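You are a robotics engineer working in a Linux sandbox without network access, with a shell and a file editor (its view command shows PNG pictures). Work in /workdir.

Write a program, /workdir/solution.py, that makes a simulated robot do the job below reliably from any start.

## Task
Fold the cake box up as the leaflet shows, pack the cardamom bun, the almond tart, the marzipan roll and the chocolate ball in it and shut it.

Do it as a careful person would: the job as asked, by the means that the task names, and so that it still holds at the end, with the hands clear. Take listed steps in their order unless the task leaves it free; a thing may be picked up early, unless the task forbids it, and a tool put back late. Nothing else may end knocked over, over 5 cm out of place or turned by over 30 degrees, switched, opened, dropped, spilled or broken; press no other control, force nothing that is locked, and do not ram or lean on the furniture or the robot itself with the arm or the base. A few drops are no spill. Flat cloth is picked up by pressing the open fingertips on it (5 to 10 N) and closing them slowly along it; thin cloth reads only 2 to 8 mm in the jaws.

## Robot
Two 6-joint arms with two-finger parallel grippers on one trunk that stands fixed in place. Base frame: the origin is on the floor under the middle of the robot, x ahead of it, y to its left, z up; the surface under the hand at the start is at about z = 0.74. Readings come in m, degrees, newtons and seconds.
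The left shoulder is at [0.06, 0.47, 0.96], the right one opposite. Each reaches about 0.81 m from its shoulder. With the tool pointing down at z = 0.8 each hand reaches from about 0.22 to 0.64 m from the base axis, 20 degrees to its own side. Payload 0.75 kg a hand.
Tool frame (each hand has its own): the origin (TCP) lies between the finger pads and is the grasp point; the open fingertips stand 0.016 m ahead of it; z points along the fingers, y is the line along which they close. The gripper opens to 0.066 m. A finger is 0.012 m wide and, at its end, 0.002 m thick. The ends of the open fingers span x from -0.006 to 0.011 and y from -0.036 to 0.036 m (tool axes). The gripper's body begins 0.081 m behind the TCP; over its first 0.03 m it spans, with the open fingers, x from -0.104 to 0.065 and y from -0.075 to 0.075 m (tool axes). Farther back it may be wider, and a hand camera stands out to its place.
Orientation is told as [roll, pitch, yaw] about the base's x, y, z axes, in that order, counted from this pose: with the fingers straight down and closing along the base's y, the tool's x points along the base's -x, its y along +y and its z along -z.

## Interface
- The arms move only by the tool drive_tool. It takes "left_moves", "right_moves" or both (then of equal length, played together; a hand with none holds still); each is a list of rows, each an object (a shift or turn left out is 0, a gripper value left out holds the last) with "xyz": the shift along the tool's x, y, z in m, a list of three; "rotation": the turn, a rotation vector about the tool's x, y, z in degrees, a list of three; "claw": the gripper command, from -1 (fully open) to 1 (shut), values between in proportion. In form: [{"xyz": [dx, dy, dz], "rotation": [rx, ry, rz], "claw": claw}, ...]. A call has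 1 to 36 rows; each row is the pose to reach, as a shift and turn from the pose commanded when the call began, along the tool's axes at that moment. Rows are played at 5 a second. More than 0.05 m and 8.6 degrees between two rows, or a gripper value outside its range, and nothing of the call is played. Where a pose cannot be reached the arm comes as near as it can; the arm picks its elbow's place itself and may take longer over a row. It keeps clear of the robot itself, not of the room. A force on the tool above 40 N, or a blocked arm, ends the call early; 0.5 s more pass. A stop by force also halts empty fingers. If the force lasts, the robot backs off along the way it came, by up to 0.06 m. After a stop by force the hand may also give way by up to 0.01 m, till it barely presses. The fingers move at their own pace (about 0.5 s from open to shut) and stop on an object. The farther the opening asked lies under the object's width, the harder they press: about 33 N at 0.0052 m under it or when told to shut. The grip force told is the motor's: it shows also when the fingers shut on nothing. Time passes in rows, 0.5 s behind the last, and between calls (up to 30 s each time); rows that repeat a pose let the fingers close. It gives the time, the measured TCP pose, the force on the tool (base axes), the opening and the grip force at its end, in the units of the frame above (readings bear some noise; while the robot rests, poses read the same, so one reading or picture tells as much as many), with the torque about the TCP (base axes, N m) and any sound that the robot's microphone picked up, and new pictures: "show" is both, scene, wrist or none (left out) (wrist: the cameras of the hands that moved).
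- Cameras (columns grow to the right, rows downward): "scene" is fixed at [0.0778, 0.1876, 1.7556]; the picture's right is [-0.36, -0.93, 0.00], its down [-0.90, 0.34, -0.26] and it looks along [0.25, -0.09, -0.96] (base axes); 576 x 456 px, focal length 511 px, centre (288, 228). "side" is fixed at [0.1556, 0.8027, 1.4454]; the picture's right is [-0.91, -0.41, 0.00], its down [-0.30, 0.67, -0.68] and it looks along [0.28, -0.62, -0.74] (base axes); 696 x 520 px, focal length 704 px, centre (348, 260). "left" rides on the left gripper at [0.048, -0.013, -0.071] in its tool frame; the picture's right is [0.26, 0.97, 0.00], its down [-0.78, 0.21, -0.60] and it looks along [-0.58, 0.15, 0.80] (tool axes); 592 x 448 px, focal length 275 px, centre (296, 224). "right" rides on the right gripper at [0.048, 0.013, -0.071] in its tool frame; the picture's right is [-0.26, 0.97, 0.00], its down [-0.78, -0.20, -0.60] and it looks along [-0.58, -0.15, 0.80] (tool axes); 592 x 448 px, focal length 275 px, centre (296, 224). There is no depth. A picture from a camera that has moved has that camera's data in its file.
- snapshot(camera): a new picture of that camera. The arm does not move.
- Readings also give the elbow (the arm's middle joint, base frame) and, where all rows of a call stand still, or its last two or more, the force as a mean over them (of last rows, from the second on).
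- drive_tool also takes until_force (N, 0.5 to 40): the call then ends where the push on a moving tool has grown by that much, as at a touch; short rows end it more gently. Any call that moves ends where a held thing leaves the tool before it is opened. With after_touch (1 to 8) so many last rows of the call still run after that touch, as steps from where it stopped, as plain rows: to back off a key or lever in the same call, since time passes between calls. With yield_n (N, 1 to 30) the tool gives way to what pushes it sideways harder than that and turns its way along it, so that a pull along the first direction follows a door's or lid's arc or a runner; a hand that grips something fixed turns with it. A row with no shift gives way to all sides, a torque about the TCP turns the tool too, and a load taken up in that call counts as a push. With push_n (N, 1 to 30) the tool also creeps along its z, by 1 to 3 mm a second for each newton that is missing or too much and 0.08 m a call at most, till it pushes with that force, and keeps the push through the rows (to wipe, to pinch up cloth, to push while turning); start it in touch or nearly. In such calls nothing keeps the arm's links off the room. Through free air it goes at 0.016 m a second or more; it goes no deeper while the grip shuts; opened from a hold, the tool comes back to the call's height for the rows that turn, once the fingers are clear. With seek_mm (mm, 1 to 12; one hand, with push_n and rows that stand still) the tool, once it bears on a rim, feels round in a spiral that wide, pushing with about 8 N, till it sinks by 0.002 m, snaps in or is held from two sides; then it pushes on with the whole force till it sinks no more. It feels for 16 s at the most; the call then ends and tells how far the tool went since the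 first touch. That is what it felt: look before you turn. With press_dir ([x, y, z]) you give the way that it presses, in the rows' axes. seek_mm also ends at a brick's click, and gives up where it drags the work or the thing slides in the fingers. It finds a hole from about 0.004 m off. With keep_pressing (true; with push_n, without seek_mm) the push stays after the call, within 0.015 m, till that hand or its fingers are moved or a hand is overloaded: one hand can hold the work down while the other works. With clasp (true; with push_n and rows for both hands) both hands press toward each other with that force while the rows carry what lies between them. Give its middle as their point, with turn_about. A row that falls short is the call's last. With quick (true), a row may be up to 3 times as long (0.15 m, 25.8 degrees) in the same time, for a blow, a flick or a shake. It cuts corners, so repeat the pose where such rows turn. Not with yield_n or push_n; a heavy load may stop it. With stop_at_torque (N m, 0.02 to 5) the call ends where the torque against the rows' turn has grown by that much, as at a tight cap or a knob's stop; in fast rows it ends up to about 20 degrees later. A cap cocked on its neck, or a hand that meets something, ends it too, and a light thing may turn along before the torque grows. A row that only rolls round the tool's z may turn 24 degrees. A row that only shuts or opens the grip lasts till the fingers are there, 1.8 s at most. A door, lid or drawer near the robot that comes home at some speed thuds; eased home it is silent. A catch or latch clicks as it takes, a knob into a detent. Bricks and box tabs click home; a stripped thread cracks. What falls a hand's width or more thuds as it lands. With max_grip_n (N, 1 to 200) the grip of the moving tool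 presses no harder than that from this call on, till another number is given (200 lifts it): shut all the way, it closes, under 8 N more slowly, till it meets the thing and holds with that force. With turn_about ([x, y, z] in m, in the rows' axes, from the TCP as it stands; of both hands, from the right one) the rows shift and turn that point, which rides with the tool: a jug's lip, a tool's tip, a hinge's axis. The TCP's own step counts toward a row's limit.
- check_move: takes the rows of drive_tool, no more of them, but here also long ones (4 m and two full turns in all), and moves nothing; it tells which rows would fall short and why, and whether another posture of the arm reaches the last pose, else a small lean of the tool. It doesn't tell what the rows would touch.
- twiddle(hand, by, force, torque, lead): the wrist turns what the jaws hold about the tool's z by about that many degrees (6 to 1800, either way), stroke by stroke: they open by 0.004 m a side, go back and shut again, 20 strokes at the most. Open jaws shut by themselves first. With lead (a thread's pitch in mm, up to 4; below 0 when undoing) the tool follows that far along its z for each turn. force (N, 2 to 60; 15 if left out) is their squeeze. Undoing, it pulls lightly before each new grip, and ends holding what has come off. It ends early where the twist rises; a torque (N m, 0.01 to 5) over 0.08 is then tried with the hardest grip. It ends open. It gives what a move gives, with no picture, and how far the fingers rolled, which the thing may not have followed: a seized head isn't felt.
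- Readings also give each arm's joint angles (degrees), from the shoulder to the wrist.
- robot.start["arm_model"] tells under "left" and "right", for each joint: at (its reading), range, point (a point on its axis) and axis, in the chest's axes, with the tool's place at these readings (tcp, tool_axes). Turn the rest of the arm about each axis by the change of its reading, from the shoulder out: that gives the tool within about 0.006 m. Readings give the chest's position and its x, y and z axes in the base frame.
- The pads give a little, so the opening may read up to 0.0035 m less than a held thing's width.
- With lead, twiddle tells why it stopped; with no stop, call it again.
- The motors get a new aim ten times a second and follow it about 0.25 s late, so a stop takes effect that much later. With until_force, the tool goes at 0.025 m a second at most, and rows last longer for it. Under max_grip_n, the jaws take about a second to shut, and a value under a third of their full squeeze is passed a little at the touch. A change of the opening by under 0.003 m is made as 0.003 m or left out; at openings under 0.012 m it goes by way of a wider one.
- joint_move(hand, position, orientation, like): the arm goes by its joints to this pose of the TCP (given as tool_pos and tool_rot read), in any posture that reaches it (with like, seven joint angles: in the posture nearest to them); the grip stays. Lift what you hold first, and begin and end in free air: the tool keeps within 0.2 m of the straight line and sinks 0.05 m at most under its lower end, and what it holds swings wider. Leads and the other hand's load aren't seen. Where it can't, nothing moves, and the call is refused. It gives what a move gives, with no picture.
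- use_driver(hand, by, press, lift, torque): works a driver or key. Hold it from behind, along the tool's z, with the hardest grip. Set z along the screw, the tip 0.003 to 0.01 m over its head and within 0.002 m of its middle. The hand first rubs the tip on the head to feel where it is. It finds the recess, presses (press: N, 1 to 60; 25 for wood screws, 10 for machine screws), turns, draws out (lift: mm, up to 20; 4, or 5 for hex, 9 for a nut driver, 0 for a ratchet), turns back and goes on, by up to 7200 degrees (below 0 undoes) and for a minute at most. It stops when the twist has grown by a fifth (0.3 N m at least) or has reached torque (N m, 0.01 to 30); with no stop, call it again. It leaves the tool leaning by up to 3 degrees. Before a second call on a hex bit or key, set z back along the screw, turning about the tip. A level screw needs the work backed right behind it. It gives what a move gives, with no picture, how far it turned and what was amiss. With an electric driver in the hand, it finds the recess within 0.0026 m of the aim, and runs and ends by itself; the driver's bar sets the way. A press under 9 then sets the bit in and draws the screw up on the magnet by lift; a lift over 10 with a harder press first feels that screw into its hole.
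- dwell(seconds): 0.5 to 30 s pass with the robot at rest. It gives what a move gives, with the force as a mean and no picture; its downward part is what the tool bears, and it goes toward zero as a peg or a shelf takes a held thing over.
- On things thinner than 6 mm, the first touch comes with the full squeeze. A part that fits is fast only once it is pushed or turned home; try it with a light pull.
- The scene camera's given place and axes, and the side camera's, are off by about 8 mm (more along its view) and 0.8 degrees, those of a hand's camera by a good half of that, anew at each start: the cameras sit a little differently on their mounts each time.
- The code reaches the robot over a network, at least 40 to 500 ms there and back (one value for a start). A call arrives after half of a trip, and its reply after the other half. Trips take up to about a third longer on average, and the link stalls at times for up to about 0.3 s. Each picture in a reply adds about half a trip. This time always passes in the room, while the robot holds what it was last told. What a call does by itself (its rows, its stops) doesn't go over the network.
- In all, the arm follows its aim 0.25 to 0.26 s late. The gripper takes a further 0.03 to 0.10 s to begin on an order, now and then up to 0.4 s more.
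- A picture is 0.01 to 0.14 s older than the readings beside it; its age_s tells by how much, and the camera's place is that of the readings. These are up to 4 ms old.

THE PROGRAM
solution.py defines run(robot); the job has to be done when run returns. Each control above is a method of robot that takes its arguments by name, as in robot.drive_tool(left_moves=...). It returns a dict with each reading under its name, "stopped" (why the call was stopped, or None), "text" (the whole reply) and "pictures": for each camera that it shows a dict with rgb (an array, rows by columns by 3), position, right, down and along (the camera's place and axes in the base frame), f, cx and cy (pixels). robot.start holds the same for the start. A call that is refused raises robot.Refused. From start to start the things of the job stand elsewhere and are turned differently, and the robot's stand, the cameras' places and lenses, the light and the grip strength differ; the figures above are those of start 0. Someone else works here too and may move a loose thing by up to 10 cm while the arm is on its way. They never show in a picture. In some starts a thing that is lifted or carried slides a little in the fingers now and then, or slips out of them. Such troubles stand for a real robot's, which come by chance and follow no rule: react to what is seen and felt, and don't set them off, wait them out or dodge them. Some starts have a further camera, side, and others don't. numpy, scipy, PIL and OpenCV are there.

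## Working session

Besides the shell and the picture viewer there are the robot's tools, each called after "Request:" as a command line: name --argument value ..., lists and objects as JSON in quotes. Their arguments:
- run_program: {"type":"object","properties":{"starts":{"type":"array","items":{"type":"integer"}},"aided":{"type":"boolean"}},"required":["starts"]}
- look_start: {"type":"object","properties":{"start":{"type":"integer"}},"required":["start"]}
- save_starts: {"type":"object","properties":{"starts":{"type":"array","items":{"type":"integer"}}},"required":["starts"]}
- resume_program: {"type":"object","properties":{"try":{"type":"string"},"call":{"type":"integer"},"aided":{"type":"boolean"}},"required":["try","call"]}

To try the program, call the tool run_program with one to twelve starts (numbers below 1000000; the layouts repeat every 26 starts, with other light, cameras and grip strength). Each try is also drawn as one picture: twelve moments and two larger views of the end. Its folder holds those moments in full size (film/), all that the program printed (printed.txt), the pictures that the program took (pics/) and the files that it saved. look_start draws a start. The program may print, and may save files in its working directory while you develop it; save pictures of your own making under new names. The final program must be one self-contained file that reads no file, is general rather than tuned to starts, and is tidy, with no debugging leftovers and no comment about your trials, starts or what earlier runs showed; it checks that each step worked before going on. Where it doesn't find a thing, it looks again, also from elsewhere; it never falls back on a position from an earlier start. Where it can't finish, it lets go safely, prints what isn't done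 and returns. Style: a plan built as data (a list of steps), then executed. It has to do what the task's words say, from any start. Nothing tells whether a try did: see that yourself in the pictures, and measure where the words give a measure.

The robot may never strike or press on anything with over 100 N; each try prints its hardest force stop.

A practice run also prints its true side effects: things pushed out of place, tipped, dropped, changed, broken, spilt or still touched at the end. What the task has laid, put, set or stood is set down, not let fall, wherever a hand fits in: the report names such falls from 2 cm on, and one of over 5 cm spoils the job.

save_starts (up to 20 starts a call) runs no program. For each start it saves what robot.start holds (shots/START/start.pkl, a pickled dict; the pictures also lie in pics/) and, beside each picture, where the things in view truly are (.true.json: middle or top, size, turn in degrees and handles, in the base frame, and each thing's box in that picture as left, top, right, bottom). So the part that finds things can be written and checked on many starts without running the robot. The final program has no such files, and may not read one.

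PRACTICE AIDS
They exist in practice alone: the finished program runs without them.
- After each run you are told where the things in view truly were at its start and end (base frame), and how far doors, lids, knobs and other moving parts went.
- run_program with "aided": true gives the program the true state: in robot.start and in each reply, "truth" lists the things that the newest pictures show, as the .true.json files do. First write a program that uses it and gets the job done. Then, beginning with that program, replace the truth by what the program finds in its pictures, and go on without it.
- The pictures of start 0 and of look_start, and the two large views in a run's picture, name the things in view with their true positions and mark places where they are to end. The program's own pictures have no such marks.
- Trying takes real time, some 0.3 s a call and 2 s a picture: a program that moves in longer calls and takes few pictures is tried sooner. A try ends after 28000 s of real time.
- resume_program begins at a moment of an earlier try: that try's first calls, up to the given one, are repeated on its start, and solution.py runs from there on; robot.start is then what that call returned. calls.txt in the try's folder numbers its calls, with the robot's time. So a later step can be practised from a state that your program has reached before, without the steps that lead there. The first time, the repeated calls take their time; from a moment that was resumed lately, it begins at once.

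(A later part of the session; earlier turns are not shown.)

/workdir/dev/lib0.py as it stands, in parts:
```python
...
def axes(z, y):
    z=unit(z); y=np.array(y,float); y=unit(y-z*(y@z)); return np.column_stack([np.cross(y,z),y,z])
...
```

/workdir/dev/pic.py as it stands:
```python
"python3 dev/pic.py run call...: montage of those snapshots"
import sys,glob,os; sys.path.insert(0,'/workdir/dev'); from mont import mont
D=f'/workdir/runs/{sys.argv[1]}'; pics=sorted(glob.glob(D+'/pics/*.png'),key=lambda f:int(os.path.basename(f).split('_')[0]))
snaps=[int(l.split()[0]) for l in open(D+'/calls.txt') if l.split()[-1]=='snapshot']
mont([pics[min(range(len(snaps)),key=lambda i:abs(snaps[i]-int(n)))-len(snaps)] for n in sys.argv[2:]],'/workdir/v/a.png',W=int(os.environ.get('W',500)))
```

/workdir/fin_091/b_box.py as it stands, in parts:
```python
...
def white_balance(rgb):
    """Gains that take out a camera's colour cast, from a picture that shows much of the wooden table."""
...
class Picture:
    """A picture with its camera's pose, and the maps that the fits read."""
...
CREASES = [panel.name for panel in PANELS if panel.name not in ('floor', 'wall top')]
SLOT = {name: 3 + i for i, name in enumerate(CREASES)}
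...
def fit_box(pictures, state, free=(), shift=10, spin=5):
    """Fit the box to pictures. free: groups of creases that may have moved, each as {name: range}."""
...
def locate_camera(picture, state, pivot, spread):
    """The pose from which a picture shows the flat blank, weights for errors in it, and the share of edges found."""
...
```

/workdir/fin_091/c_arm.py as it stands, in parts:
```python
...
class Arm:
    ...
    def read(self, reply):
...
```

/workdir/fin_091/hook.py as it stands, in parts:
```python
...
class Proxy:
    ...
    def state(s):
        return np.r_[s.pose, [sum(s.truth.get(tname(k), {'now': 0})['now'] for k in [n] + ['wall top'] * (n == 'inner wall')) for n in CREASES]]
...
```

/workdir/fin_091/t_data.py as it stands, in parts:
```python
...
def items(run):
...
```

```bash
cd /workdir; for f in runs/084_start*/log.txt runs/083_start*/log.txt; do echo "## $f"; sed -n '/=== STEP 14/,/=== STEP 15/p' $f | grep -E "^--- |^=== end" | cut -c1-140 | grep -E "look_at_roll|end|carry<roll" | tail -4 | cut -d' ' -f2,12- ; done 2>/dev/null | cut -c1-130 | head -120; grep -l PEEK runs/08[2-9]*/log.txt | head -40
```

```text
## runs/084_start182/log.txt
survey<look_at_roll fw90 iw179(+5) f58 rs90 rfe90(-4) rbe81 rw93(-5) ls90 lfe90(-4) lbe65 lw91 
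survey<look_at_roll fw90 iw179(+6) f58 rs90 rfe90(-4) rbe80 rw93(-5) ls90 lfe90(-4) lbe65 lw91 
survey<look_at_roll fw90 iw179(+5) f58 rs90 rfe90(-4) rbe80 rw93(-5) ls90 lfe90(-4) lbe65 lw91 
end -0.1 fw90 iw179 f58 rs90 rfe90(-4) rbe80 rw93(-5) ls90 lfe90(-4) lbe65 lw91 
## runs/084_start185/log.txt
carry<roll_front fw46 iw13 f57 rs73 rfe82 rbe80 rw90(-5) ls87 lfe84 lbe69 lw90(-3) 
carry<roll_front fw44 iw13 f57 rs88 rfe85 rbe80 rw90(-5) ls87 lfe84 lbe69 lw90 
survey<look_at_roll fw90 iw179 f57 rs90 rfe90 rbe80 rw90(-5) ls90 lfe90 lbe69 lw90 
end -0.5 fw90 iw179 f57 rs90 rfe90 rbe80 rw90(-5) ls90 lfe90 lbe69 lw90 
## runs/084_start190/log.txt
carry<roll_front fw46 iw17 f60 rs89 rfe86 rbe80 rw92 ls88 lfe85 lbe82 lw94 
carry<roll_front fw46 iw17 f60 rs89 rfe86 rbe80 rw92 ls88 lfe85 lbe82 lw94 
survey<look_at_roll fw90 iw179 f60 rs90 rfe90 rbe80 rw92 ls90 lfe90 lbe82 lw94 
end -0.2 fw90 iw179 f60 rs90 rfe90 rbe80 rw92 ls90 lfe90 lbe82 lw94 
## runs/084_start191/log.txt
carry<roll_front fw47 iw15 f58(+5) rs72 rfe82 rbe79 rw93 ls88 lfe85 lbe82 lw89 
carry<roll_front fw45 iw14 f58(+5) rs89 rfe86 rbe79 rw93 ls87 lfe84 lbe82 lw89(-3) 
survey<look_at_roll fw90 iw179 f58(+5) rs90 rfe90 rbe79 rw93 ls90 lfe90 lbe82 lw89(-3) 
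end 0.1 fw90 iw179 f58(+5) rs90 rfe90 rbe79 rw93 ls90 lfe90 lbe82 lw89(-3) 
## runs/084_start194/log.txt
survey<look_at_roll fw90 iw179(+8) f66 rs90 rfe90(-5) rbe82 rw96 ls90 lfe90(-5) lbe82 lw91 
survey<look_at_roll fw90 iw179(+8) f66 rs90 rfe90(-5) rbe82 rw96 ls90 lfe90(-5) lbe82 lw91 
survey<look_at_roll fw90 iw179(+9) f66 rs90 rfe90(-5) rbe82 rw96 ls90 lfe90(-5) lbe82 lw91 
end 0.6 fw90 iw179 f66 rs90 rfe90(-5) rbe82 rw96 ls90 lfe90(-5) lbe82 lw91 
## runs/084_start195/log.txt
carry<roll_front fw45 iw14 f61 rs71 rfe82 rbe82 rw95 ls89 lfe87 lbe72 lw93 
carry<roll_front fw44 iw14 f61 rs88 rfe85 rbe82 rw95 ls89 lfe87 lbe72 lw93 
survey<look_at_roll fw90 iw179 f61 rs90 rfe90 rbe82 rw95 ls90 lfe90 lbe71 lw93 
end -0.9 fw90 iw179 f61 rs90 rfe90 rbe82 rw95 ls90 lfe90 lbe71 lw93 
## runs/084_start196/log.txt
carry<roll_front fw45 iw16 f61 rs88 rfe85 rbe80 rw92 ls87 lfe84 lbe81 lw95(-3) 
carry<roll_front fw45 iw16 f61 rs88 rfe85 rbe80 rw92 ls87 lfe84 lbe81 lw95(-3) 
survey<look_at_roll fw90 iw179 f61 rs90 rfe90 rbe80 rw92 ls89 lfe84(+6) lbe81 lw95(-4) 
end -0.4 fw90 iw179 f61 rs90 rfe90 rbe80 rw92 ls89 lfe84(+6) lbe81 lw95(-4) 
## runs/084_start198/log.txt
## runs/084_start200/log.txt
carry<roll_front fw46 iw16 f56 rs87 rfe84 rbe80 rw91 ls89 lfe86 lbe82 lw90(-4) 
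carry<roll_front fw46 iw16 f56 rs87 rfe84 rbe80 rw91 ls89 lfe86 lbe82 lw90(-4) 
survey<look_at_roll fw90 iw179 f56 rs90 rfe90 rbe80 rw91 ls90 lfe90 lbe82 lw90(-4) 
end -0.4 fw90 iw179 f56 rs90 rfe90 rbe80 rw91 ls90 lfe90 lbe82 lw90(-4) 
## runs/084_start203/log.txt
carry<roll_front fw47 iw18 f54 rs84 rfe82 rbe81 rw95 ls88 lfe85 lbe84 lw93 
carry<roll_front fw46 iw18 f54 rs88 rfe85 rbe81 rw95 ls88 lfe85 lbe84 lw93 
survey<look_at_roll fw90 iw179 f54 rs90 rfe90 rbe81 rw95 ls90 lfe90 lbe84 lw93 
end 0.2 fw90 iw179 f54 rs90 rfe90 rbe81 rw95 ls90 lfe90 lbe84 lw93 
## runs/084_start204/log.txt
survey<look_at_roll fw52(-5) iw94(+4) f64 rs86 rfe84 rbe80 rw92(-5) ls90 lfe87 lbe66 lw93 
carry<roll_front fw51(-4) iw94(+4) f64 rs87 rfe85 rbe80 rw92(-5) ls90 lfe87 lbe66 lw93 
survey<look_at_roll fw52(-4) iw106(+3) f64 rs87 rfe85 rbe80 rw92(-5) ls90 lfe87 lbe66 lw93 
end d -3.0 1.2 0.8 fw52(-4) iw106(+3) f64 rs87 rfe85 rbe80 rw92(-5) ls90 lfe87 lbe66 lw93 
## runs/084_start206/log.txt
carry<roll_front fw46 iw16(+3) f64 rs84 rfe81 rbe79 rw91 ls90 lfe86 lbe71 lw93(-3) 
carry<roll_front fw45(-3) iw16(+3) f64 rs88 rfe84 rbe79 rw91 ls90 lfe86 lbe71 lw93(-3) 
survey<look_at_roll fw90 iw179 f64 rs90 rfe90 rbe79 rw91 ls90 lfe90 lbe71 lw93(-3) 
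end -0.1 fw90 iw179 f64 rs90 rfe90 rbe79 rw91 ls90 lfe90 lbe71 lw93(-3) 
## runs/083_start157/log.txt
carry<roll_front fw46 iw15 f63 rs72 rfe83 rbe80 rw90(-5) ls89 lfe86 lbe80 lw88 
carry<roll_front fw45 iw15 f63 rs88 rfe85 rbe80 rw90(-5) ls88 lfe86 lbe80 lw88 
survey<look_at_roll fw90 iw179 f63 rs90 rfe90 rbe80 rw90(-5) ls90 lfe90 lbe80 lw88 
end -0.3 fw90 iw179 f63 rs90 rfe90 rbe80 rw90(-5) ls90 lfe90 lbe80 lw88 
## runs/083_start158/log.txt
carry<roll_front fw44 iw12 f42 rs71 rfe82 rbe82 rw87(-4) ls88 lfe85 lbe83 lw82 
carry<roll_front fw43 iw12 f42 rs87 rfe84 rbe82 rw87(-4) ls88 lfe85 lbe83 lw82 
survey<look_at_roll fw90 iw179 f42 rs90 rfe90 rbe82 rw87(-4) ls90 lfe90 lbe83 lw82 
end -0.1 fw90 iw179 f42 rs90 rfe90 rbe82 rw87(-4) ls90 lfe90 lbe83 lw82 
## runs/083_start160/log.txt
carry<roll_front fw49 iw12 f60 rs72 rfe82 rbe79 rw89 ls87 lfe85 lbe71 lw85 
carry<roll_front fw48 iw12 f60 rs88 rfe85 rbe79 rw89 ls86 lfe85 lbe71 lw85 
survey<look_at_roll fw90 iw179 f60 rs90 rfe90 rbe79 rw89 ls89 lfe90 lbe71 lw85 
end 0.0 fw90 iw179 f60 rs90 rfe90 rbe79 rw89 ls89 lfe90 lbe71 lw85 
## runs/083_start161/log.txt
carry<roll_front fw47 iw17 f61 rs84 rfe81 rbe82 rw90(-5) ls88 lfe86 lbe83 lw88(-3) 
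carry<roll_front fw46 iw17 f61 rs88 rfe85 rbe82 rw90(-5) ls88 lfe86 lbe83 lw88(-4) 
survey<look_at_roll fw90 iw179 f61 rs90 rfe90 rbe82 rw90(-4) ls90 lfe90 lbe83 lw88(-3) 
end 0.2 fw90 iw179 f61 rs90 rfe90 rbe82 rw90(-4) ls90 lfe90 lbe83 lw88(-3) 
## runs/083_start163/log.txt
carry<roll_front fw46 iw16 f58 rs72 rfe83 rbe81 rw88(-5) ls89 lfe86 lbe81 lw85 
carry<roll_front fw46 iw16 f58 rs88(-3) rfe85 rbe81 rw88(-5) ls88 lfe85 lbe81 lw85 
survey<look_at_roll fw90 iw179 f58 rs90 rfe90 rbe81 rw88(-5) ls90 lfe90 lbe81 lw85 
end -0.1 fw90 iw179 f58 rs90 rfe90 rbe81 rw88(-5) ls90 lfe90 lbe81 lw85 
## runs/083_start166/log.txt
survey<look_at_roll fw52(-3) iw106 f62 rs87 rfe85(+5) rbe80 rw90 ls88 lfe86 lbe81 lw90(-3) 
carry<roll_front fw52 iw106 f62 rs87 rfe85(+11) rbe80 rw90 ls88 lfe85 lbe81 lw90(-3) 
survey<look_at_roll fw52(-3) iw106 f62 rs87 rfe85(+10) rbe80 rw90 ls88 lfe86 lbe81 lw90(-3) 
end d -2.0 0.1 0.1 fw52(-3) iw106 f62 rs87 rfe85(+10) rbe80 rw90 ls88 lfe86 lbe81 lw90(-3) 
## runs/083_start167/log.txt
carry<roll_front fw46 iw14 f41 rs84 rfe82 rbe79 rw90 ls87 lfe86 lbe82 lw90 
carry<roll_front fw45 iw14 f41 rs88 rfe84 rbe79 rw90 ls87 lfe86 lbe82 lw90 
survey<look_at_roll fw90 iw179 f41 rs90 rfe90 rbe79 rw90 ls89 lfe90 lbe82 lw90 
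end -0.2 fw90 iw179 f41 rs90 rfe90 rbe79 rw90 ls89 lfe90 lbe82 lw90 
## runs/083_start171/log.txt
carry<roll_front fw46 iw18 f58 rs90 rfe86 rbe80 rw90 ls89 lfe86 lbe81 lw89 
survey<look_at_roll fw90 iw179(+9) f58 rs90 rfe90(-3) rbe80 rw90 ls90 lfe90(-4) lbe81 lw89 
survey<look_at_roll fw90 iw179(+10) f58 rs90 rfe90(-4) rbe80 rw90 ls90 lfe90(-4) lbe81 lw89 
end -0.4 fw90 iw179 f58 rs90 rfe90(-4) rbe80 rw90 ls90 lfe90(-4) lbe81 lw89 
## runs/083_start173/log.txt
survey<look_at_roll fw52 iw106 f59(-3) rs90 rfe87(+4) rbe80 rw87(-5) ls86 lfe87 lbe80 lw86(-3) 
carry<roll_front fw51 iw106 f59(-3) rs90 rfe87(+3) rbe80 rw87(-5) ls86 lfe87 lbe80 lw86(-4) 
survey<look_at_roll fw52 iw108 f59(-3) rs90 rfe87(+3) rbe80 rw87(-5) ls86 lfe87 lbe80 lw86(-4) 
end d 0.4 1.9 0.4 fw52 iw108 f59(-3) rs90 rfe87(+3) rbe80 rw87(-5) ls86 lfe87 lbe80 lw86(-4) 
## runs/083_start175/log.txt
carry<roll_front fw46 iw15 f62 rs73 rfe83 rbe80 rw90(-4) ls89 lfe86 lbe81 lw89 
carry<roll_front fw45 iw15 f62 rs89 rfe85 rbe80 rw90(-4) ls88 lfe86 lbe81 lw89 
survey<look_at_roll fw90 iw179 f62 rs90 rfe90 rbe80 rw90(-5) ls90 lfe90 lbe81 lw89 
end -0.3 fw90 iw179 f62 rs90 rfe90 rbe80 rw90(-5) ls90 lfe90 lbe81 lw89 
## runs/083_start179/log.txt
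carry<roll_front fw47 iw16(+3) f66 rs73 rfe83 rbe82 rw88 ls89 lfe86 lbe82 lw90 
carry<roll_front fw46 iw16(+3) f66 rs88 rfe85 rbe82 rw88(-3) ls89 lfe86 lbe82 lw90 
survey<look_at_roll fw90 iw179 f66 rs90 rfe90 rbe82 rw88(-4) ls90 lfe90 lbe82 lw90 
end 1.0 fw90 iw179 f66 rs90 rfe90 rbe82 rw88(-4) ls90 lfe90 lbe82 lw90 
## runs/083_start181/log.txt
carry<roll_front fw48 iw17 f64 rs73 rfe80 rbe79 rw83(-9) ls89 lfe86 lbe71 lw85 
carry<roll_front fw46 iw17 f64 rs88 rfe85 rbe79 rw83(-10) ls89 lfe86 lbe71 lw85 
survey<look_at_roll fw90 iw179 f64 rs90 rfe90 rbe79 rw83(-10) ls90 lfe90 lbe71 lw85 
end 0.1 fw90 iw179 f64 rs90 rfe90 rbe79 rw83(-10) ls90 lfe90 lbe71 lw85 
runs/089_start204/log.txt
```

```bash
cd /workdir; grep -n "^def \|^class \|^ROLL\|^LOCKED\|^CREASES\|^SLOT" fin/a_geom.py fin/b_box.py fin/f_fold.py; sed -n '/^class Picture/,/^def /p' fin/[ab]_*.py; sed -n '/^def fit_box/,/^def /p;/^def locate_camera/,/^def /p' fin/b_box.py; cat runs/088_start257/pics/$(ls runs/088_start257/pics | grep left.json | sort -n | tail -1); grep -n -A2 "^ROLL\|^LOCKED" fin/*.py; sed -n 1,110p fin/f_fold.py
```

```text
fin/a_geom.py:25:class Failed(Exception):
fin/a_geom.py:29:class Moved(Failed):
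fin/a_geom.py:33:class Unreachable(Failed):
fin/a_geom.py:39:def unit(v):
fin/a_geom.py:44:def polar(angle):
fin/a_geom.py:48:def cos(angle):
fin/a_geom.py:52:def sin(angle):
fin/a_geom.py:56:def heading(v):
fin/a_geom.py:60:def ramp(start, end, steps):
fin/a_geom.py:64:def turn(vector):
fin/a_geom.py:69:def turn_of(matrix):
fin/a_geom.py:74:def about(axis, radians):
fin/a_geom.py:83:def leaning(toward, angle, spin):
fin/a_geom.py:103:def links(q):
fin/a_geom.py:112:def forward(hand, q):
fin/a_geom.py:118:def jacobian(q):
fin/a_geom.py:125:def inverse(hand, place, axes, near=None):
fin/a_geom.py:145:def joint_errors(calibration, q):
fin/b_box.py:3:def white_balance(rgb):
fin/b_box.py:14:class Picture:
fin/b_box.py:45:def sample(image, pixels):
fin/b_box.py:54:def across(image, pixels, normals, steps):
fin/b_box.py:58:def card_ends(tones, gap):
fin/b_box.py:66:def votes(picture, pixels, normals, offsets, slack, due):
fin/b_box.py:78:def peak_middles(slopes, peaks, steps):
fin/b_box.py:85:def find_edges(picture, pixels, normals, reach):
fin/b_box.py:97:def shifted(place, axes, change, pivot):
fin/b_box.py:108:def box_panels():
fin/b_box.py:144:CREASES = [panel.name for panel in PANELS if panel.name not in ('floor', 'wall top')]
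fin/b_box.py:145:SLOT = {name: 3 + i for i, name in enumerate(CREASES)}
fin/b_box.py:148:def outline_points(spacing=7):
fin/b_box.py:171:def edges_on(names):
fin/b_box.py:180:def panel_poses(states):
fin/b_box.py:196:def panel_corners(state):
fin/b_box.py:201:def edge_places(poses, which=slice(None)):
fin/b_box.py:206:def edge_pixels(picture, places, tangents, place=None, axes=None):
fin/b_box.py:216:def outline_in(picture, states, which=None):
fin/b_box.py:246:def search(pictures, state, ranges, shift=0, spin=0, ignore=()):
fin/b_box.py:285:def refine(pictures, state, spread):
fin/b_box.py:321:def fit_box(pictures, state, free=(), shift=10, spin=5):
fin/b_box.py:338:def bare_share(picture, state):
fin/b_box.py:351:def locate_camera(picture, state, pivot, spread):
fin/f_fold.py:5:def seat(job, hinge, force, setback, lean=0, width=JAWS):
fin/f_fold.py:18:def unseat(job, hinge, bearing):
fin/f_fold.py:31:def pinch_up(job, hinge, squeeze):
fin/f_fold.py:60:def lever_up(job, hinge, most=None):
fin/f_fold.py:79:def fold_over(job, hinge, angle):
fin/f_fold.py:94:def bend(job, name, goal, spot, most=None):
fin/f_fold.py:110:def swing_ear(job, side, end):
fin/f_fold.py:150:def turn_in_ear(job, side, end, goal, spot):
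fin/f_fold.py:160:LOCKED = {'front wall': 90, 'inner wall': 180, 'left side': 90, 'right side': 90, 'left front ear': 90,
fin/f_fold.py:162:ROLL = {'front wall': (44, 100), 'inner wall': (12, 186)}
fin/f_fold.py:165:def hold_floor(job):
fin/f_fold.py:169:def wedge_front(job, spot):
fin/f_fold.py:194:def straddle(job, place, lean, width, force=(0, 0), claw=None, finger=-1):
fin/f_fold.py:201:def clinch(job):
fin/f_fold.py:232:def roll_front(job, spot):
fin/f_fold.py:287:def look_at_roll(job):
fin/f_fold.py:294:def rolled(job):
fin/f_fold.py:298:def locked(job):
fin/f_fold.py:302:def press_ridge(job):
fin/f_fold.py:314:def lock_front(job, spot):
class Picture:
    """A picture with its camera's pose, and the maps that the fits read."""

    def __init__(self, camera, data, gains, q=None):
        self.camera, self.q, self.rgb = camera, q, data['rgb']
        self.focal, self.centre = data['f'], np.array([data['cx'], data['cy']]) - 0.5
        self.place = np.array(data['position'], float)
        self.axes = unit([data['right'], data['down'], data['along']]).T
        self.image = image = cv2.GaussianBlur(self.rgb * gains, (0, 0), 0.7)
        bright, blueness = image.max(2), (image[..., 2] + 2) / (image[..., 0] + 2)
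        dark = (bright < 0.36 * np.percentile(bright, 97)) & (blueness > 0.68) | (bright < 40)
        square = np.ones((7, 7), 'u1')
        self.robot = cv2.dilate(cv2.morphologyEx(dark.astype('u1'), cv2.MORPH_OPEN, square), square) > 0
        self.wood = (blueness < 0.65) & ~self.robot
        self.tones = np.dstack([np.maximum(image[..., 2] - 0.35 * image[..., 0], 0), blueness])
        self.tones[self.robot] = np.nan

    def project(self, points, place=None, axes=None):
        """Pixels of world points; those behind the camera fall far outside."""
        seen = (points - (self.place if place is None else place)) @ (self.axes if axes is None else axes)
        depth = seen[..., 2:]
        return np.where(depth > 0.02, self.centre + self.focal * seen[..., :2] / np.maximum(depth, 0.02), -999.0)

    def shows(self, pixels):
        return ((pixels > 3) & (pixels < np.array(self.rgb.shape[1::-1]) - 4)).all(-1)

    def top_view(self, image, grid, height=TABLE):
        """An image of this picture laid out on a level grid of world points."""
        return sample(image, self.project(np.dstack([grid, np.full(grid.shape[:2], height)])))


def sample(image, pixels):
def fit_box(pictures, state, free=(), shift=10, spin=5):
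    """Fit the box to pictures. free: groups of creases that may have moved, each as {name: range}."""
    before, names = state, [name for group in free for name in group]
    if free and len(free[0]) == 1:
        state = search(pictures, state, free[0], shift, spin, [name for name in names if name not in free[0]])
    else:
        state = search(pictures, state, {}, shift, spin, names)
    for group in free:
        state = search(pictures, state, group)
    spread = np.r_[4, 4, 2, np.where(np.abs(state[3:]) > 2, 1.0, 0.15)]
    spread[[SLOT[name] for name in names]] = 6
    fit = refine(pictures, state, spread)
    unseen = (spread > 5) & (fit.doubt > 3.5)
    fit.state[unseen] = before[unseen]
    return fit


def bare_share(picture, state):
def locate_camera(picture, state, pivot, spread):
    """The pose from which a picture shows the flat blank, weights for errors in it, and the share of edges found."""
    spread, random = np.repeat(spread, 3), np.random.default_rng(0)
    start, change = (picture.place, picture.axes), np.zeros(6)
    picture = copy.copy(picture)
    for width, slack in ((1, 5), (0.5, 4), (0.25, 2.5), (0.1, 1.5), (0, 4), (0, 3), (0, 2)):
        eyes, axes = shifted(*start, change + np.vstack([np.zeros(6), np.diag(spread) / 100]), pivot)
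        picture.place, picture.axes = eyes[0], axes[0]
        o = outline_in(picture, state[None], EDGE_FACE > 0)
        pixels, normals = edge_pixels(picture, o.places, o.tangents)
        slopes = ((picture.project(o.places, eyes[1:, None], axes[1:]) - pixels) * normals).sum(-1) * 100
        if width:
            tries = np.vstack([np.zeros(6), random.normal(size=(4000, 6)) * width])
            score = votes(picture, pixels, normals, (tries @ slopes).astype('f4'), slack, o.due).sum(1)
            change += spread * tries[np.argmax(score - ((tries + change / spread) ** 2).sum(1))]
        else:
            found, ok, clear = find_edges(picture, pixels, normals, slack)
            error = ((pixels - found) * normals).sum(1)
            weighed = slopes * ok * clear / (1 + (error / (0.35 * slack)) ** 2)
            change -= spread * np.linalg.solve(np.eye(6) + weighed @ slopes.T, change / spread + weighed @ error)
    doubt = np.linalg.inv(1e-3 * np.eye(6) + 0.3 * weighed @ slopes.T) * np.outer(spread, spread)
    weights = np.linalg.inv(np.linalg.cholesky(doubt + np.diag(np.repeat([0.0005, 0.003], 3) ** 2)))
    match = np.sum(ok & clear & (np.abs(error) < 1.2)) / max(clear.sum(), 40)
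    return *shifted(*start, change, pivot), weights, match


{"position": [0.3269, 0.1844, 0.972], "right": [0.9859, 0.1613, 0.045], "down": [0.1034, -0.7978, 0.594], "along": [0.1317, -0.5809, -0.8033], "f": 274.7, "cx": 296.0, "cy": 224.0, "age_s": 0.077}fin/f_fold.py:160:LOCKED = {'front wall': 90, 'inner wall': 180, 'left side': 90, 'right side': 90, 'left front ear': 90,
fin/f_fold.py-161-          'right front ear': 90}
fin/f_fold.py:162:ROLL = {'front wall': (44, 100), 'inner wall': (12, 186)}
fin/f_fold.py-163-
fin/f_fold.py-164-


# ------------------------------------------------------------------------------ breaking the creases

def seat(job, hinge, force, setback, lean=0, width=JAWS):
    """Press the left hand's inner fingertip on the card behind a crease. Rows are (lean, width, claw)."""
    def pose(row):
        lean, width, claw = row
        return hinge.aim((-setback, 3 + 2 * sin(lean)), lean, claw, finger=-width / 2)

    job.land('left', lambda: pose((lean, width, width)))
    job.loose = [{hinge.name: (max(-3, job.angle(hinge.name) - 15), min(108, job.angle(hinge.name) + 48))}]
    bearing = Bearing(job.rig, 'left', force, pose)
    bearing.build((lean, width, None))
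    return bearing


def unseat(job, hinge, bearing):
    """Open, stand the hand up, lift it and see what angle the crease has kept."""
    for _ in range(4):
        lean = max(1, np.degrees(np.arcsin(bearing.arm.aim.axes[2, 1] * hinge.outer)))
        widths = ramp(bearing.arm.width, JAWS, max(2, int(lean / 7) + 1))
        bearing.asked *= 0.55
        rows = [(lean, widths[0], widths[0]), *zip(ramp(lean, 0, len(widths)), widths, widths)]
        if job.move('left', bearing.aims(rows), speed=40, swing=8.01, grip=200):
            break
    job.lift('left')
    job.look(hinge.view, [job.rig.picture('left')])


def pinch_up(job, hinge, squeeze):
    """First lift of a flat panel: one tip on the table behind its edge, one on the card; squeeze and lean.

    The inner wall is lifted only a little: if its lower crease is much the weaker, it won't roll over the ridge.
    """
    arm, span, lean = job.arms['left'], hinge.length + 4, -1.3
    top = 41 - job.angle(hinge.name) if hinge.name == 'inner wall' else 34
    pull = 5 if PANELS[INDEX[hinge.name]].parent == 'lid' else 0
    width = min(JAWS, span + 5)
    bearing = seat(job, hinge, 24, 4, lean, width)
    unloaded = arm.torque @ arm.tips()[1][:, 0]
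    for _ in range(12):
        axes = arm.tips()[1]
        drop = -axes[2, 1] * hinge.outer * width
        if drop > 2.9 or drop > 1.9 and abs(arm.torque @ axes[:, 0] - unloaded) > 0.35:
            break
        lean -= np.clip(0.6 * (2.2 - drop), 0.25, 0.7)
        bearing.go([(lean, width, None)], hold=1, gain=0.3)
    bearing.pull = job.vector(*-pull * polar(hinge.outward))
    bearing.go([(lean, w, span - 10) for w in np.linspace(width, span, 3)], hold=6, grip=squeeze)
    for goal in ramp(lean, top, 6):
        if arm.width < span - 8 or arm.width < span - 6 and arm.squeeze < 2:
            break
        bearing.go([(a, arm.width, None) for a in ramp(lean, goal, 6 if lean < 10 else 3)], chunk=9)
        lean = goal
    bearing.pull = np.zeros(3)
    unseat(job, hinge, bearing)


def lever_up(job, hinge, most=None):
    """Bend a panel that is off the table further: catch its edge on the outer finger and lean, to most at most."""
    arm, length, rest, top = job.arms['left'], hinge.length, job.angle(hinge.name), 45
    setback = min(22, 61 - length * cos(rest), 0.6 * rest)
    bearing = seat(job, hinge, 20, setback)
    least = 0 if most is None else setback * cos(top) + length * cos(most - top) - 3
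    bearing.go([(0, w, least) for w in ramp(JAWS, setback + length * cos(rest), 3)], hold=6, grip=6)
    edge = np.sqrt(length ** 2 - min(length, abs(arm.width - setback + 1)) ** 2)

    def width(lean):
        return setback * cos(lean) + np.sqrt(max(4, length ** 2 - (edge + setback * sin(lean)) ** 2))

    for start, end in zip(np.linspace(0, top, 7), ramp(0, top, 6)):
        excess = arm.width - width(start)
        bearing.go([(lean, max(3, width(lean) + excess), None) for lean in ramp(start, end, 3)])
    bearing.go([(top, arm.width, None)], hold=5)
    unseat(job, hinge, bearing)


def fold_over(job, hinge, angle):
    """Fold a standing panel far over toward the inner finger, so that it springs back to upright."""
    setback, top = min(42, 60 - hinge.length * cos(job.angle(hinge.name))), 42
    bearing = seat(job, hinge, 18, setback)
    if 'side' in hinge.name:
        job.loose += [{hinge.name.replace('side', f'{end} ear'): (-45, 10)} for end in ('front', 'back')]
    width = (setback - 1) * sin(angle) / sin(angle - top)
    bearing.go([(lean, JAWS, None) for lean in ramp(0, top, 10)], chunk=2)
    bearing.go([(top, w, w) for w in ramp(JAWS, width, 12)], hold=3, grip=20)
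    job.rig.dwell(6)
    bearing.asked *= 0.8
    bearing.go([(top, w, w) for w in ramp(width, JAWS, 6)], chunk=30, grip=200)
    unseat(job, hinge, bearing)


def bend(job, name, goal, spot, most=None):
    """Work a crease until it stays at goal by itself."""
    hinge, folds = Hinge(job, name, slant=name == 'right wing'), 0
    for stroke in range(16):
        if job.angle(name) >= goal or folds == 3:
            return
        place(job, spot)
        if job.angle(name) < 7:
            pinch_up(job, hinge, (9, 8, 11)[stroke % 3])
        elif job.angle(name) < 58:
            lever_up(job, hinge, most)
        else:
            fold_over(job, hinge, max(140, goal + 67) + 3 * folds)
            folds += 1


def swing_ear(job, side, end):
```

```bash
cd /workdir; for r in 084_start204 084_start185 084_start203 083_start160; do echo "## $r"; sed -n '/=== STEP 6 /,/=== STEP 7 /p;/=== STEP 13 /,/=== STEP 14 /p' runs/$r/log.txt | grep -E "^--- |^=== end" | cut -c1-150; done; python3 - <<'E'
import glob,os
for r in ['088_start257','088_start252','091_start279']:
    D='/workdir/runs/'+r
    pics=sorted(glob.glob(D+'/pics/*.png'),key=lambda f:int(os.path.basename(f).split('_')[0]))
    snaps=[int(l.split()[0]) for l in open(D+'/calls.txt') if l.split()[-1]=='snapshot']
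    print(r,len(pics),len(snaps),[os.path.basename(p) for p in pics[:6]])
E
```

```text
## 084_start204
--- carry<place 980 t829 422 209 -1 d -4.2 1.8 0.7 f64 rs72 rw92(-3) ls68 lw93 
--- unseat<pinch_up 1030 t868 425 213 -3 d -4.7 1.5 0.7 iw5 f64 rs72 rw92 ls68 lw93 
--- unseat<pinch_up 1078 t904 431 218 -7 d -4.6 1.1 0.8 iw21 f64 rs72 rw92 ls68 lw93 
=== end None 1078 t904 431 218 -7 d -4.6 1.1 0.8 iw21 f64 rs72 rw92 ls68 lw93 
--- survey<wedge_front 1388 t1204 384 194 -6 d -4.4 0.9 0.8 fw46 iw23 f64 rs73 rfe81 rbe81 rw92(-4) ls75 lfe84 lbe67 lw93 
=== end None 1388 t1204 384 194 -6 d -4.4 0.9 0.8 fw46 iw23 f64 rs73 rfe81 rbe81 rw92(-4) ls75 lfe84 lbe67 lw93 
## 084_start185
--- unseat<pinch_up 1410 t1208 426 210 1 d 3.9 -2.8 -0.5 f57 rs70 rw90(-4) ls67 lw91 
--- unseat<pinch_up 1444 t1236 429 213 1 d 4.0 -3.0 -0.5 f57 rs70 rw90(-4) ls67 lw91 
--- unseat<pinch_up 1484 t1269 436 218 -2 d 4.0 -2.8 -0.6 iw10 f57 rs70 rw90(-4) ls67 lw91 
=== end None 1484 t1269 436 218 -2 d 4.0 -2.8 -0.6 iw10 f57 rs70 rw90(-4) ls67 lw91 
--- survey<wedge_front 1817 t1591 365 226 -3 d 4.9 -2.7 -0.6 fw47 iw13 f57 rs73 rfe82 rbe80 rw90(-5) ls73 lfe84 lbe69 lw90 
=== end None 1817 t1591 365 226 -3 d 4.9 -2.7 -0.6 fw47 iw13 f57 rs73 rfe82 rbe80 rw90(-5) ls73 lfe84 lbe69 lw90 
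## 084_start203
--- unseat<pinch_up 1172 t1059 426 214 -3 d 5.7 1.1 0.1 iw14 f54 rs70 rw95 ls67 lw93 
=== end None 1172 t1059 426 214 -3 d 5.7 1.1 0.1 iw14 f54 rs70 rw95 ls67 lw93 
--- carry<place 1455 t1347 356 214 0 d 5.6 0.7 0.3 iw14 f54 rs88 rfe82 rbe82 rw95 ls73 lfe85 lbe84 lw93 
--- survey<wedge_front 1495 t1392 358 215 0 d 5.9 0.6 0.0 fw48 iw18 f54 rs84 rfe82 rbe82 rw95 ls73 lfe85 lbe84 lw93 
=== end None 1495 t1392 358 215 0 d 5.9 0.6 0.0 fw48 iw18 f54 rs84 rfe82 rbe82 rw95 ls73 lfe85 lbe84 lw93 
## 083_start160
--- unseat<pinch_up 1119 t1114 438 218 -3 d -3.0 -2.5 0.2 iw9 f60 rs70 rw89 ls74 lw85 
=== end None 1119 t1114 438 218 -3 d -3.0 -2.5 0.2 iw9 f60 rs70 rw89 ls74 lw85 
--- survey<wedge_front 1386 t1410 387 203 4 d -3.1 -2.5 0.2 fw50 iw12 f60 rs72 rfe82 rbe79 rw89 ls75 lfe85 lbe71 lw85 
=== end None 1386 t1410 387 203 4 d -3.1 -2.5 0.2 fw50 iw12 f60 rs72 rfe82 rbe79 rw89 ls75 lfe85 lbe71 lw85 
088_start257 237 233 ['000_scene.png', '000_left.png', '000_right.png', '000_side.png', '006_scene.png', '007_scene.png']
088_start252 1448 1444 ['000_scene.png', '000_left.png', '000_right.png', '000_side.png', '006_scene.png', '007_scene.png']
091_start279 331 327 ['000_scene.png', '000_left.png', '000_right.png', '000_side.png', '006_scene.png', '007_scene.png']
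```

```bash
cd /workdir; cat > dev/prebend.py <<'E'
import sys,glob,os,json
os.environ['OMP_NUM_THREADS']='1'; os.environ['OPENBLAS_NUM_THREADS']='1'
sys.path.insert(0,'/workdir/fin_091'); 
src=''.join(open(f).read() for f in sorted(glob.glob('/workdir/fin_091/[a-g]_*.py'))); exec(src)
from PIL import Image
from multiprocessing import Pool
def load(f,D):
    cam=f.split('_')[-1][:-4]; d=json.load(open(f[:-4]+'.json')); d['rgb']=np.array(Image.open(f).convert('RGB'))
    g=white_balance(np.array(Image.open(f'{D}/pics/000_{cam}.png').convert('RGB'))); return Picture(cam,d,g)
def one(r):
  try:
    D='/workdir/runs/'+r
    pics=sorted(glob.glob(D+'/pics/*.png'),key=lambda f:int(os.path.basename(f).split('_')[0]))
    snaps=[int(l.split()[0]) for l in open(D+'/calls.txt') if l.split()[-1]=='snapshot']; pics=pics[-len(snaps):]
    for i in range(3,len(snaps)-1):
        if snaps[i]>700 and snaps[i+1]-snaps[i]>=42 and [p.split('_')[-1][0] for p in pics[i-2:i+1]]==['l','s','l'] and json.load(open(pics[i][:-4]+'.json'))['position'][1]<0.24 and json.load(open(pics[i-2][:-4]+'.json'))['position'][1]<0.19:
            left,scene=load(pics[i-2],D),load(pics[i-1],D)
            s=np.zeros(3+len(CREASES)); s[:3]=338,112,-5
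            for n,a in {'front wall':46,'inner wall':15,'flap':58,'right side':88,'left side':88,'right wing':90,'left wing':90,'right front ear':85,'left front ear':85,'right back ear':80,'left back ear':75}.items(): s[SLOT[n]]=a
            free=[{'front wall':(38,56),'inner wall':(4,36)}]
            f=fit_box([scene],s,(),25,8); s[:3]=f.state[:3]
            if f.match<0.35: continue
            for spread in ((0.012,0.05),(0.004,0.015),(0.002,0.006)):
                left.place,left.axes,_,m=locate_camera(left,s,left.place+0.1*left.axes[:,2],spread)
                f=fit_box([left,scene],s,free,3,1); s=f.state
            return f'{r} call {snaps[i]} gap {snaps[i+1]-snaps[i]} fw {s[SLOT["front wall"]]:.0f} iw {s[SLOT["inner wall"]]:.0f} sum {s[SLOT["front wall"]]+s[SLOT["inner wall"]]:.0f} match {f.match:.2f} {m:.2f} pose {s[:3].round()}'
    return r+' none'
  except Exception as e: return f'{r} {e!r}'
if __name__=='__main__':
    with Pool(os.cpu_count()) as p:
        for x in p.imap(one,sys.argv[1:]): print(x,flush=True)
E
nproc; cd runs; time python3 ../dev/prebend.py 084_start204 084_start185 084_start203 083_start160 085_* 088_* 091_*
```

```text
2
084_start204 none
084_start185 none
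084_start203 none
083_start160 none
085_start209 none
085_start210 none
085_start213 none
085_start215 none
085_start217 none
085_start219 none
085_start223 none
085_start224 none
085_start225 none
085_start227 none
085_start230 none
085_start231 none
088_start234 call 1783 gap 47 fw 45 iw 13 sum 58 match 0.84 0.80 pose [332. 111.  -6.]
088_start237 call 1874 gap 73 fw 44 iw 14 sum 58 match 0.90 0.79 pose [335.  99.  -4.]
088_start238 call 1841 gap 49 fw 45 iw 14 sum 59 match 0.88 0.83 pose [326. 107.  -5.]
088_start239 call 1707 gap 47 fw 45 iw 17 sum 61 match 0.86 0.82 pose [344. 104.  -6.]
088_start240 call 1362 gap 75 fw 46 iw 13 sum 59 match 0.92 0.83 pose [336. 108.  -5.]
088_start242 call 1975 gap 49 fw 45 iw 11 sum 56 match 0.92 0.88 pose [350. 117.  -4.]
088_start246 call 1311 gap 49 fw 48 iw 11 sum 59 match 0.95 0.91 pose [333.  96.  -5.]
088_start247 call 1293 gap 45 fw 44 iw 13 sum 57 match 0.86 0.79 pose [326.  92.  -4.]
088_start252 call 8818 gap 69 fw 44 iw 19 sum 63 match 0.89 0.86 pose [317.  96.   3.]
088_start254 call 1824 gap 51 fw 48 iw 18 sum 66 match 0.87 0.79 pose [354. 103.  -5.]
088_start257 call 1794 gap 81 fw 48 iw 12 sum 59 match 0.85 0.67 pose [342. 117.  -6.]
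088_start258 call 1531 gap 51 fw 46 iw 21 sum 67 match 0.86 0.75 pose [326. 120.  -5.]
091_start265 call 1478 gap 101 fw 45 iw 14 sum 59 match 0.84 0.81 pose [328. 115.  -5.]
091_start269 call 1515 gap 63 fw 47 iw 14 sum 61 match 0.91 0.88 pose [325. 105.  -5.]
091_start270 call 1253 gap 95 fw 47 iw 13 sum 60 match 0.88 0.84 pose [344. 110.  -5.]
091_start274 call 1723 gap 51 fw 46 iw 12 sum 58 match 0.93 0.90 pose [324. 101.  -4.]
091_start276 call 1669 gap 101 fw 44 iw 16 sum 61 match 0.87 0.84 pose [331. 113.  -4.]
091_start278 call 1307 gap 57 fw 45 iw 18 sum 63 match 0.96 0.85 pose [339. 114.  -4.]
091_start279 call 1680 gap 79 fw 48 iw 8 sum 56 match 0.92 0.82 pose [338. 122.  -5.]
091_start281 call 1667 gap 85 fw 43 iw 15 sum 58 match 0.92 0.87 pose [332. 121.  -6.]
091_start283 call 1803 gap 89 fw 47 iw 5 sum 52 match 0.85 0.82 pose [334. 112.  -7.]
091_start285 call 1942 gap 101 fw 45 iw 15 sum 60 match 0.94 0.85 pose [335. 108.  -5.]
real	0m5.694s
user	0m9.636s
sys	0m0.357s
```

```bash
cd /workdir; for f in runs/084_start*/log.txt runs/083_start*/log.txt; do echo "## ${f:5:12} $(sed -n '/=== STEP 14/,/=== STEP 15/p' $f | grep -E "^  [0-9]+ (build<clinch|clinch<|build<press)|look_at_roll|heard|click" | grep -v "=== STEP" | head -34 | awk '/^TEXT/{printf "CLICK%d ", gsub(/click/,"");next} /look_at_roll/{printf "| ";next} /build<press/{printf "P ";next} /build<clinch/{for(i=1;i<=NF;i++) if($i=="b") printf "b%s/z%s ", $(i+1), $7; next} /clinch</{printf "s%.0f ", $NF}' | tr -d ']')"; done | cut -c1-260
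```

```text
## 084_start182 s22 s23 b28/z13.5 b20/z13.2 b25/z13.2 s22 s22 b29/z13.0 s22 s22 b15/z12.6 b30/z12.2 b19/z12.1 b25/z12.1 | P | s31 s14 b14/z7.0 b19/z3.0 b18/z2.9 b34/z2.8 b21/z2.9 s31 s17 b27/z15.1 s31 s11 b11/z10.4 b15/z2.8 b20/z2.7 b26/z2.8 P 
## 084_start185 s28 s15 b19/z16.8 CLICK2 b15/z15.5 | 
## 084_start190 s22 s23 b18/z15.1 CLICK2 b28/z13.5 | 
## 084_start191 s33 s15 b23/z17.8 s34 s17 b27/z17.7 s33 s12 b6/z17.8 CLICK2 b19/z16.8 | 
## 084_start194 s21 s11 b24/z14.8 s21 s14 b13/z12.7 b22/z10.6 b22/z8.1 s22 s10 b17/z5.8 b29/z5.0 b21/z4.0 | P | s22 s12 b15/z8.3 b17/z4.0 b12/z4.1 s22 s14 b14/z4.2 b25/z4.2 s22 s9 b10/z12.2 b18/z4.2 b28/z4.3 b19/z4.2 b19/z4.2 P | 
## 084_start195 s20 s12 b15/z15.2 CLICK2 b24/z13.8 | 
## 084_start196 s29 s15 CLICK2 b24/z12.7 | 
## 084_start198 
## 084_start200 s19 s18 b17/z15.4 b25/z14.8 CLICK2 | 
## 084_start203 s17 s13 b27/z15.7 b24/z15.6 s23 s15 CLICK2 b16/z14.9 | 
## 084_start204 s26 s15 b16/z7.5 b23/z5.9 s25 s17 b27/z16.5 s26 s9 b9/z11.3 b20/z5.6 | s20 s13 b28/z11.5 b13/z11.2 b28/z10.3 b23/z9.2 s26 s16 b22/z15.3 b31/z12.6 b25/z12.2 s26 s9 b22/z8.7 | s21 s13 b28/z12.7 b18/z12.6 b19/z12.6 b25/z12.5 s26 
## 084_start206 s33 s15 b18/z13.3 CLICK2 b18/z8.1 | 
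## 083_start157 s18 s19 b28/z14.9 b16/z14.6 b30/z14.5 b11/z14.3 b30/z14.1 CLICK2 | 
## 083_start158 s18 s18 b27/z13.8 b16/z13.5 CLICK2 b32/z12.2 | 
## 083_start160 s29 s14 b25/z14.3 CLICK2 | 
## 083_start161 s21 s12 CLICK2 b23/z13.4 | 
## 083_start163 s13 s10 CLICK2 b19/z13.5 | 
## 083_start166 s31 s13 b23/z9.9 s32 s17 b28/z15.1 s31 s11 b13/z11.0 b20/z6.5 | s21 s21 b18/z11.4 b24/z11.3 s21 s21 b29/z11.2 s20 s21 b28/z11.3 b8/z11.2 b20/z11.2 | s22 s22 b25/z13.5 s22 s23 b31/z13.2 b18/z13.2 b35/z13.1 b10/z13.1 b29/z13.0 
## 083_start167 s26 s12 CLICK2 b19/z14.0 | 
## 083_start171 s17 s18 b14/z19.1 b23/z19.0 s18 s18 b27/z18.7 s18 s18 b23/z18.6 | CLICK2 P | 
## 083_start173 s29 s12 b24/z10.9 s29 s16 b26/z9.7 s29 s10 b7/z8.2 b12/z3.2 b28/z3.1 b23/z3.0 | s22 s22 b32/z11.7 b13/z11.6 b26/z11.7 s22 s21 b29/z11.8 s21 s21 b25/z11.8 | s20 s20 b22/z13.2 s20 s20 b28/z13.1 s20 s20 b26/z12.9 
## 083_start175 s28 s14 b24/z14.5 s33 s18 b14/z14.4 CLICK2 b27/z13.2 | 
## 083_start179 s18 s11 b30/z13.8 b10/z13.6 b22/z13.6 s14 s14 CLICK2 b28/z12.1 | 
## 083_start181 s19 s19 b29/z14.4 b16/z14.2 b15/z13.9 CLICK2 b27/z13.5 | 
```

```bash
cd /workdir; W=480 python3 dev/pic.py 088_start257 1790 1794 1875 1876 && python3 - <<'E'
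D='/workdir/runs/088_start257'
print([int(l.split()[0]) for l in open(D+'/calls.txt') if l.split()[-1]=='snapshot'][-45:])
E
```

```text
[1614, 1646, 1649, 1650, 1653, 1674, 1677, 1678, 1683, 1704, 1707, 1708, 1711, 1722, 1723, 1726, 1760, 1761, 1764, 1775, 1776, 1779, 1790, 1791, 1794, 1875, 1876, 1879, 1890, 1891, 1894, 1971, 1972, 1975, 1986, 1987, 1990, 2073, 2074, 2077, 2088, 2089, 2092, 2163, 2164]
```

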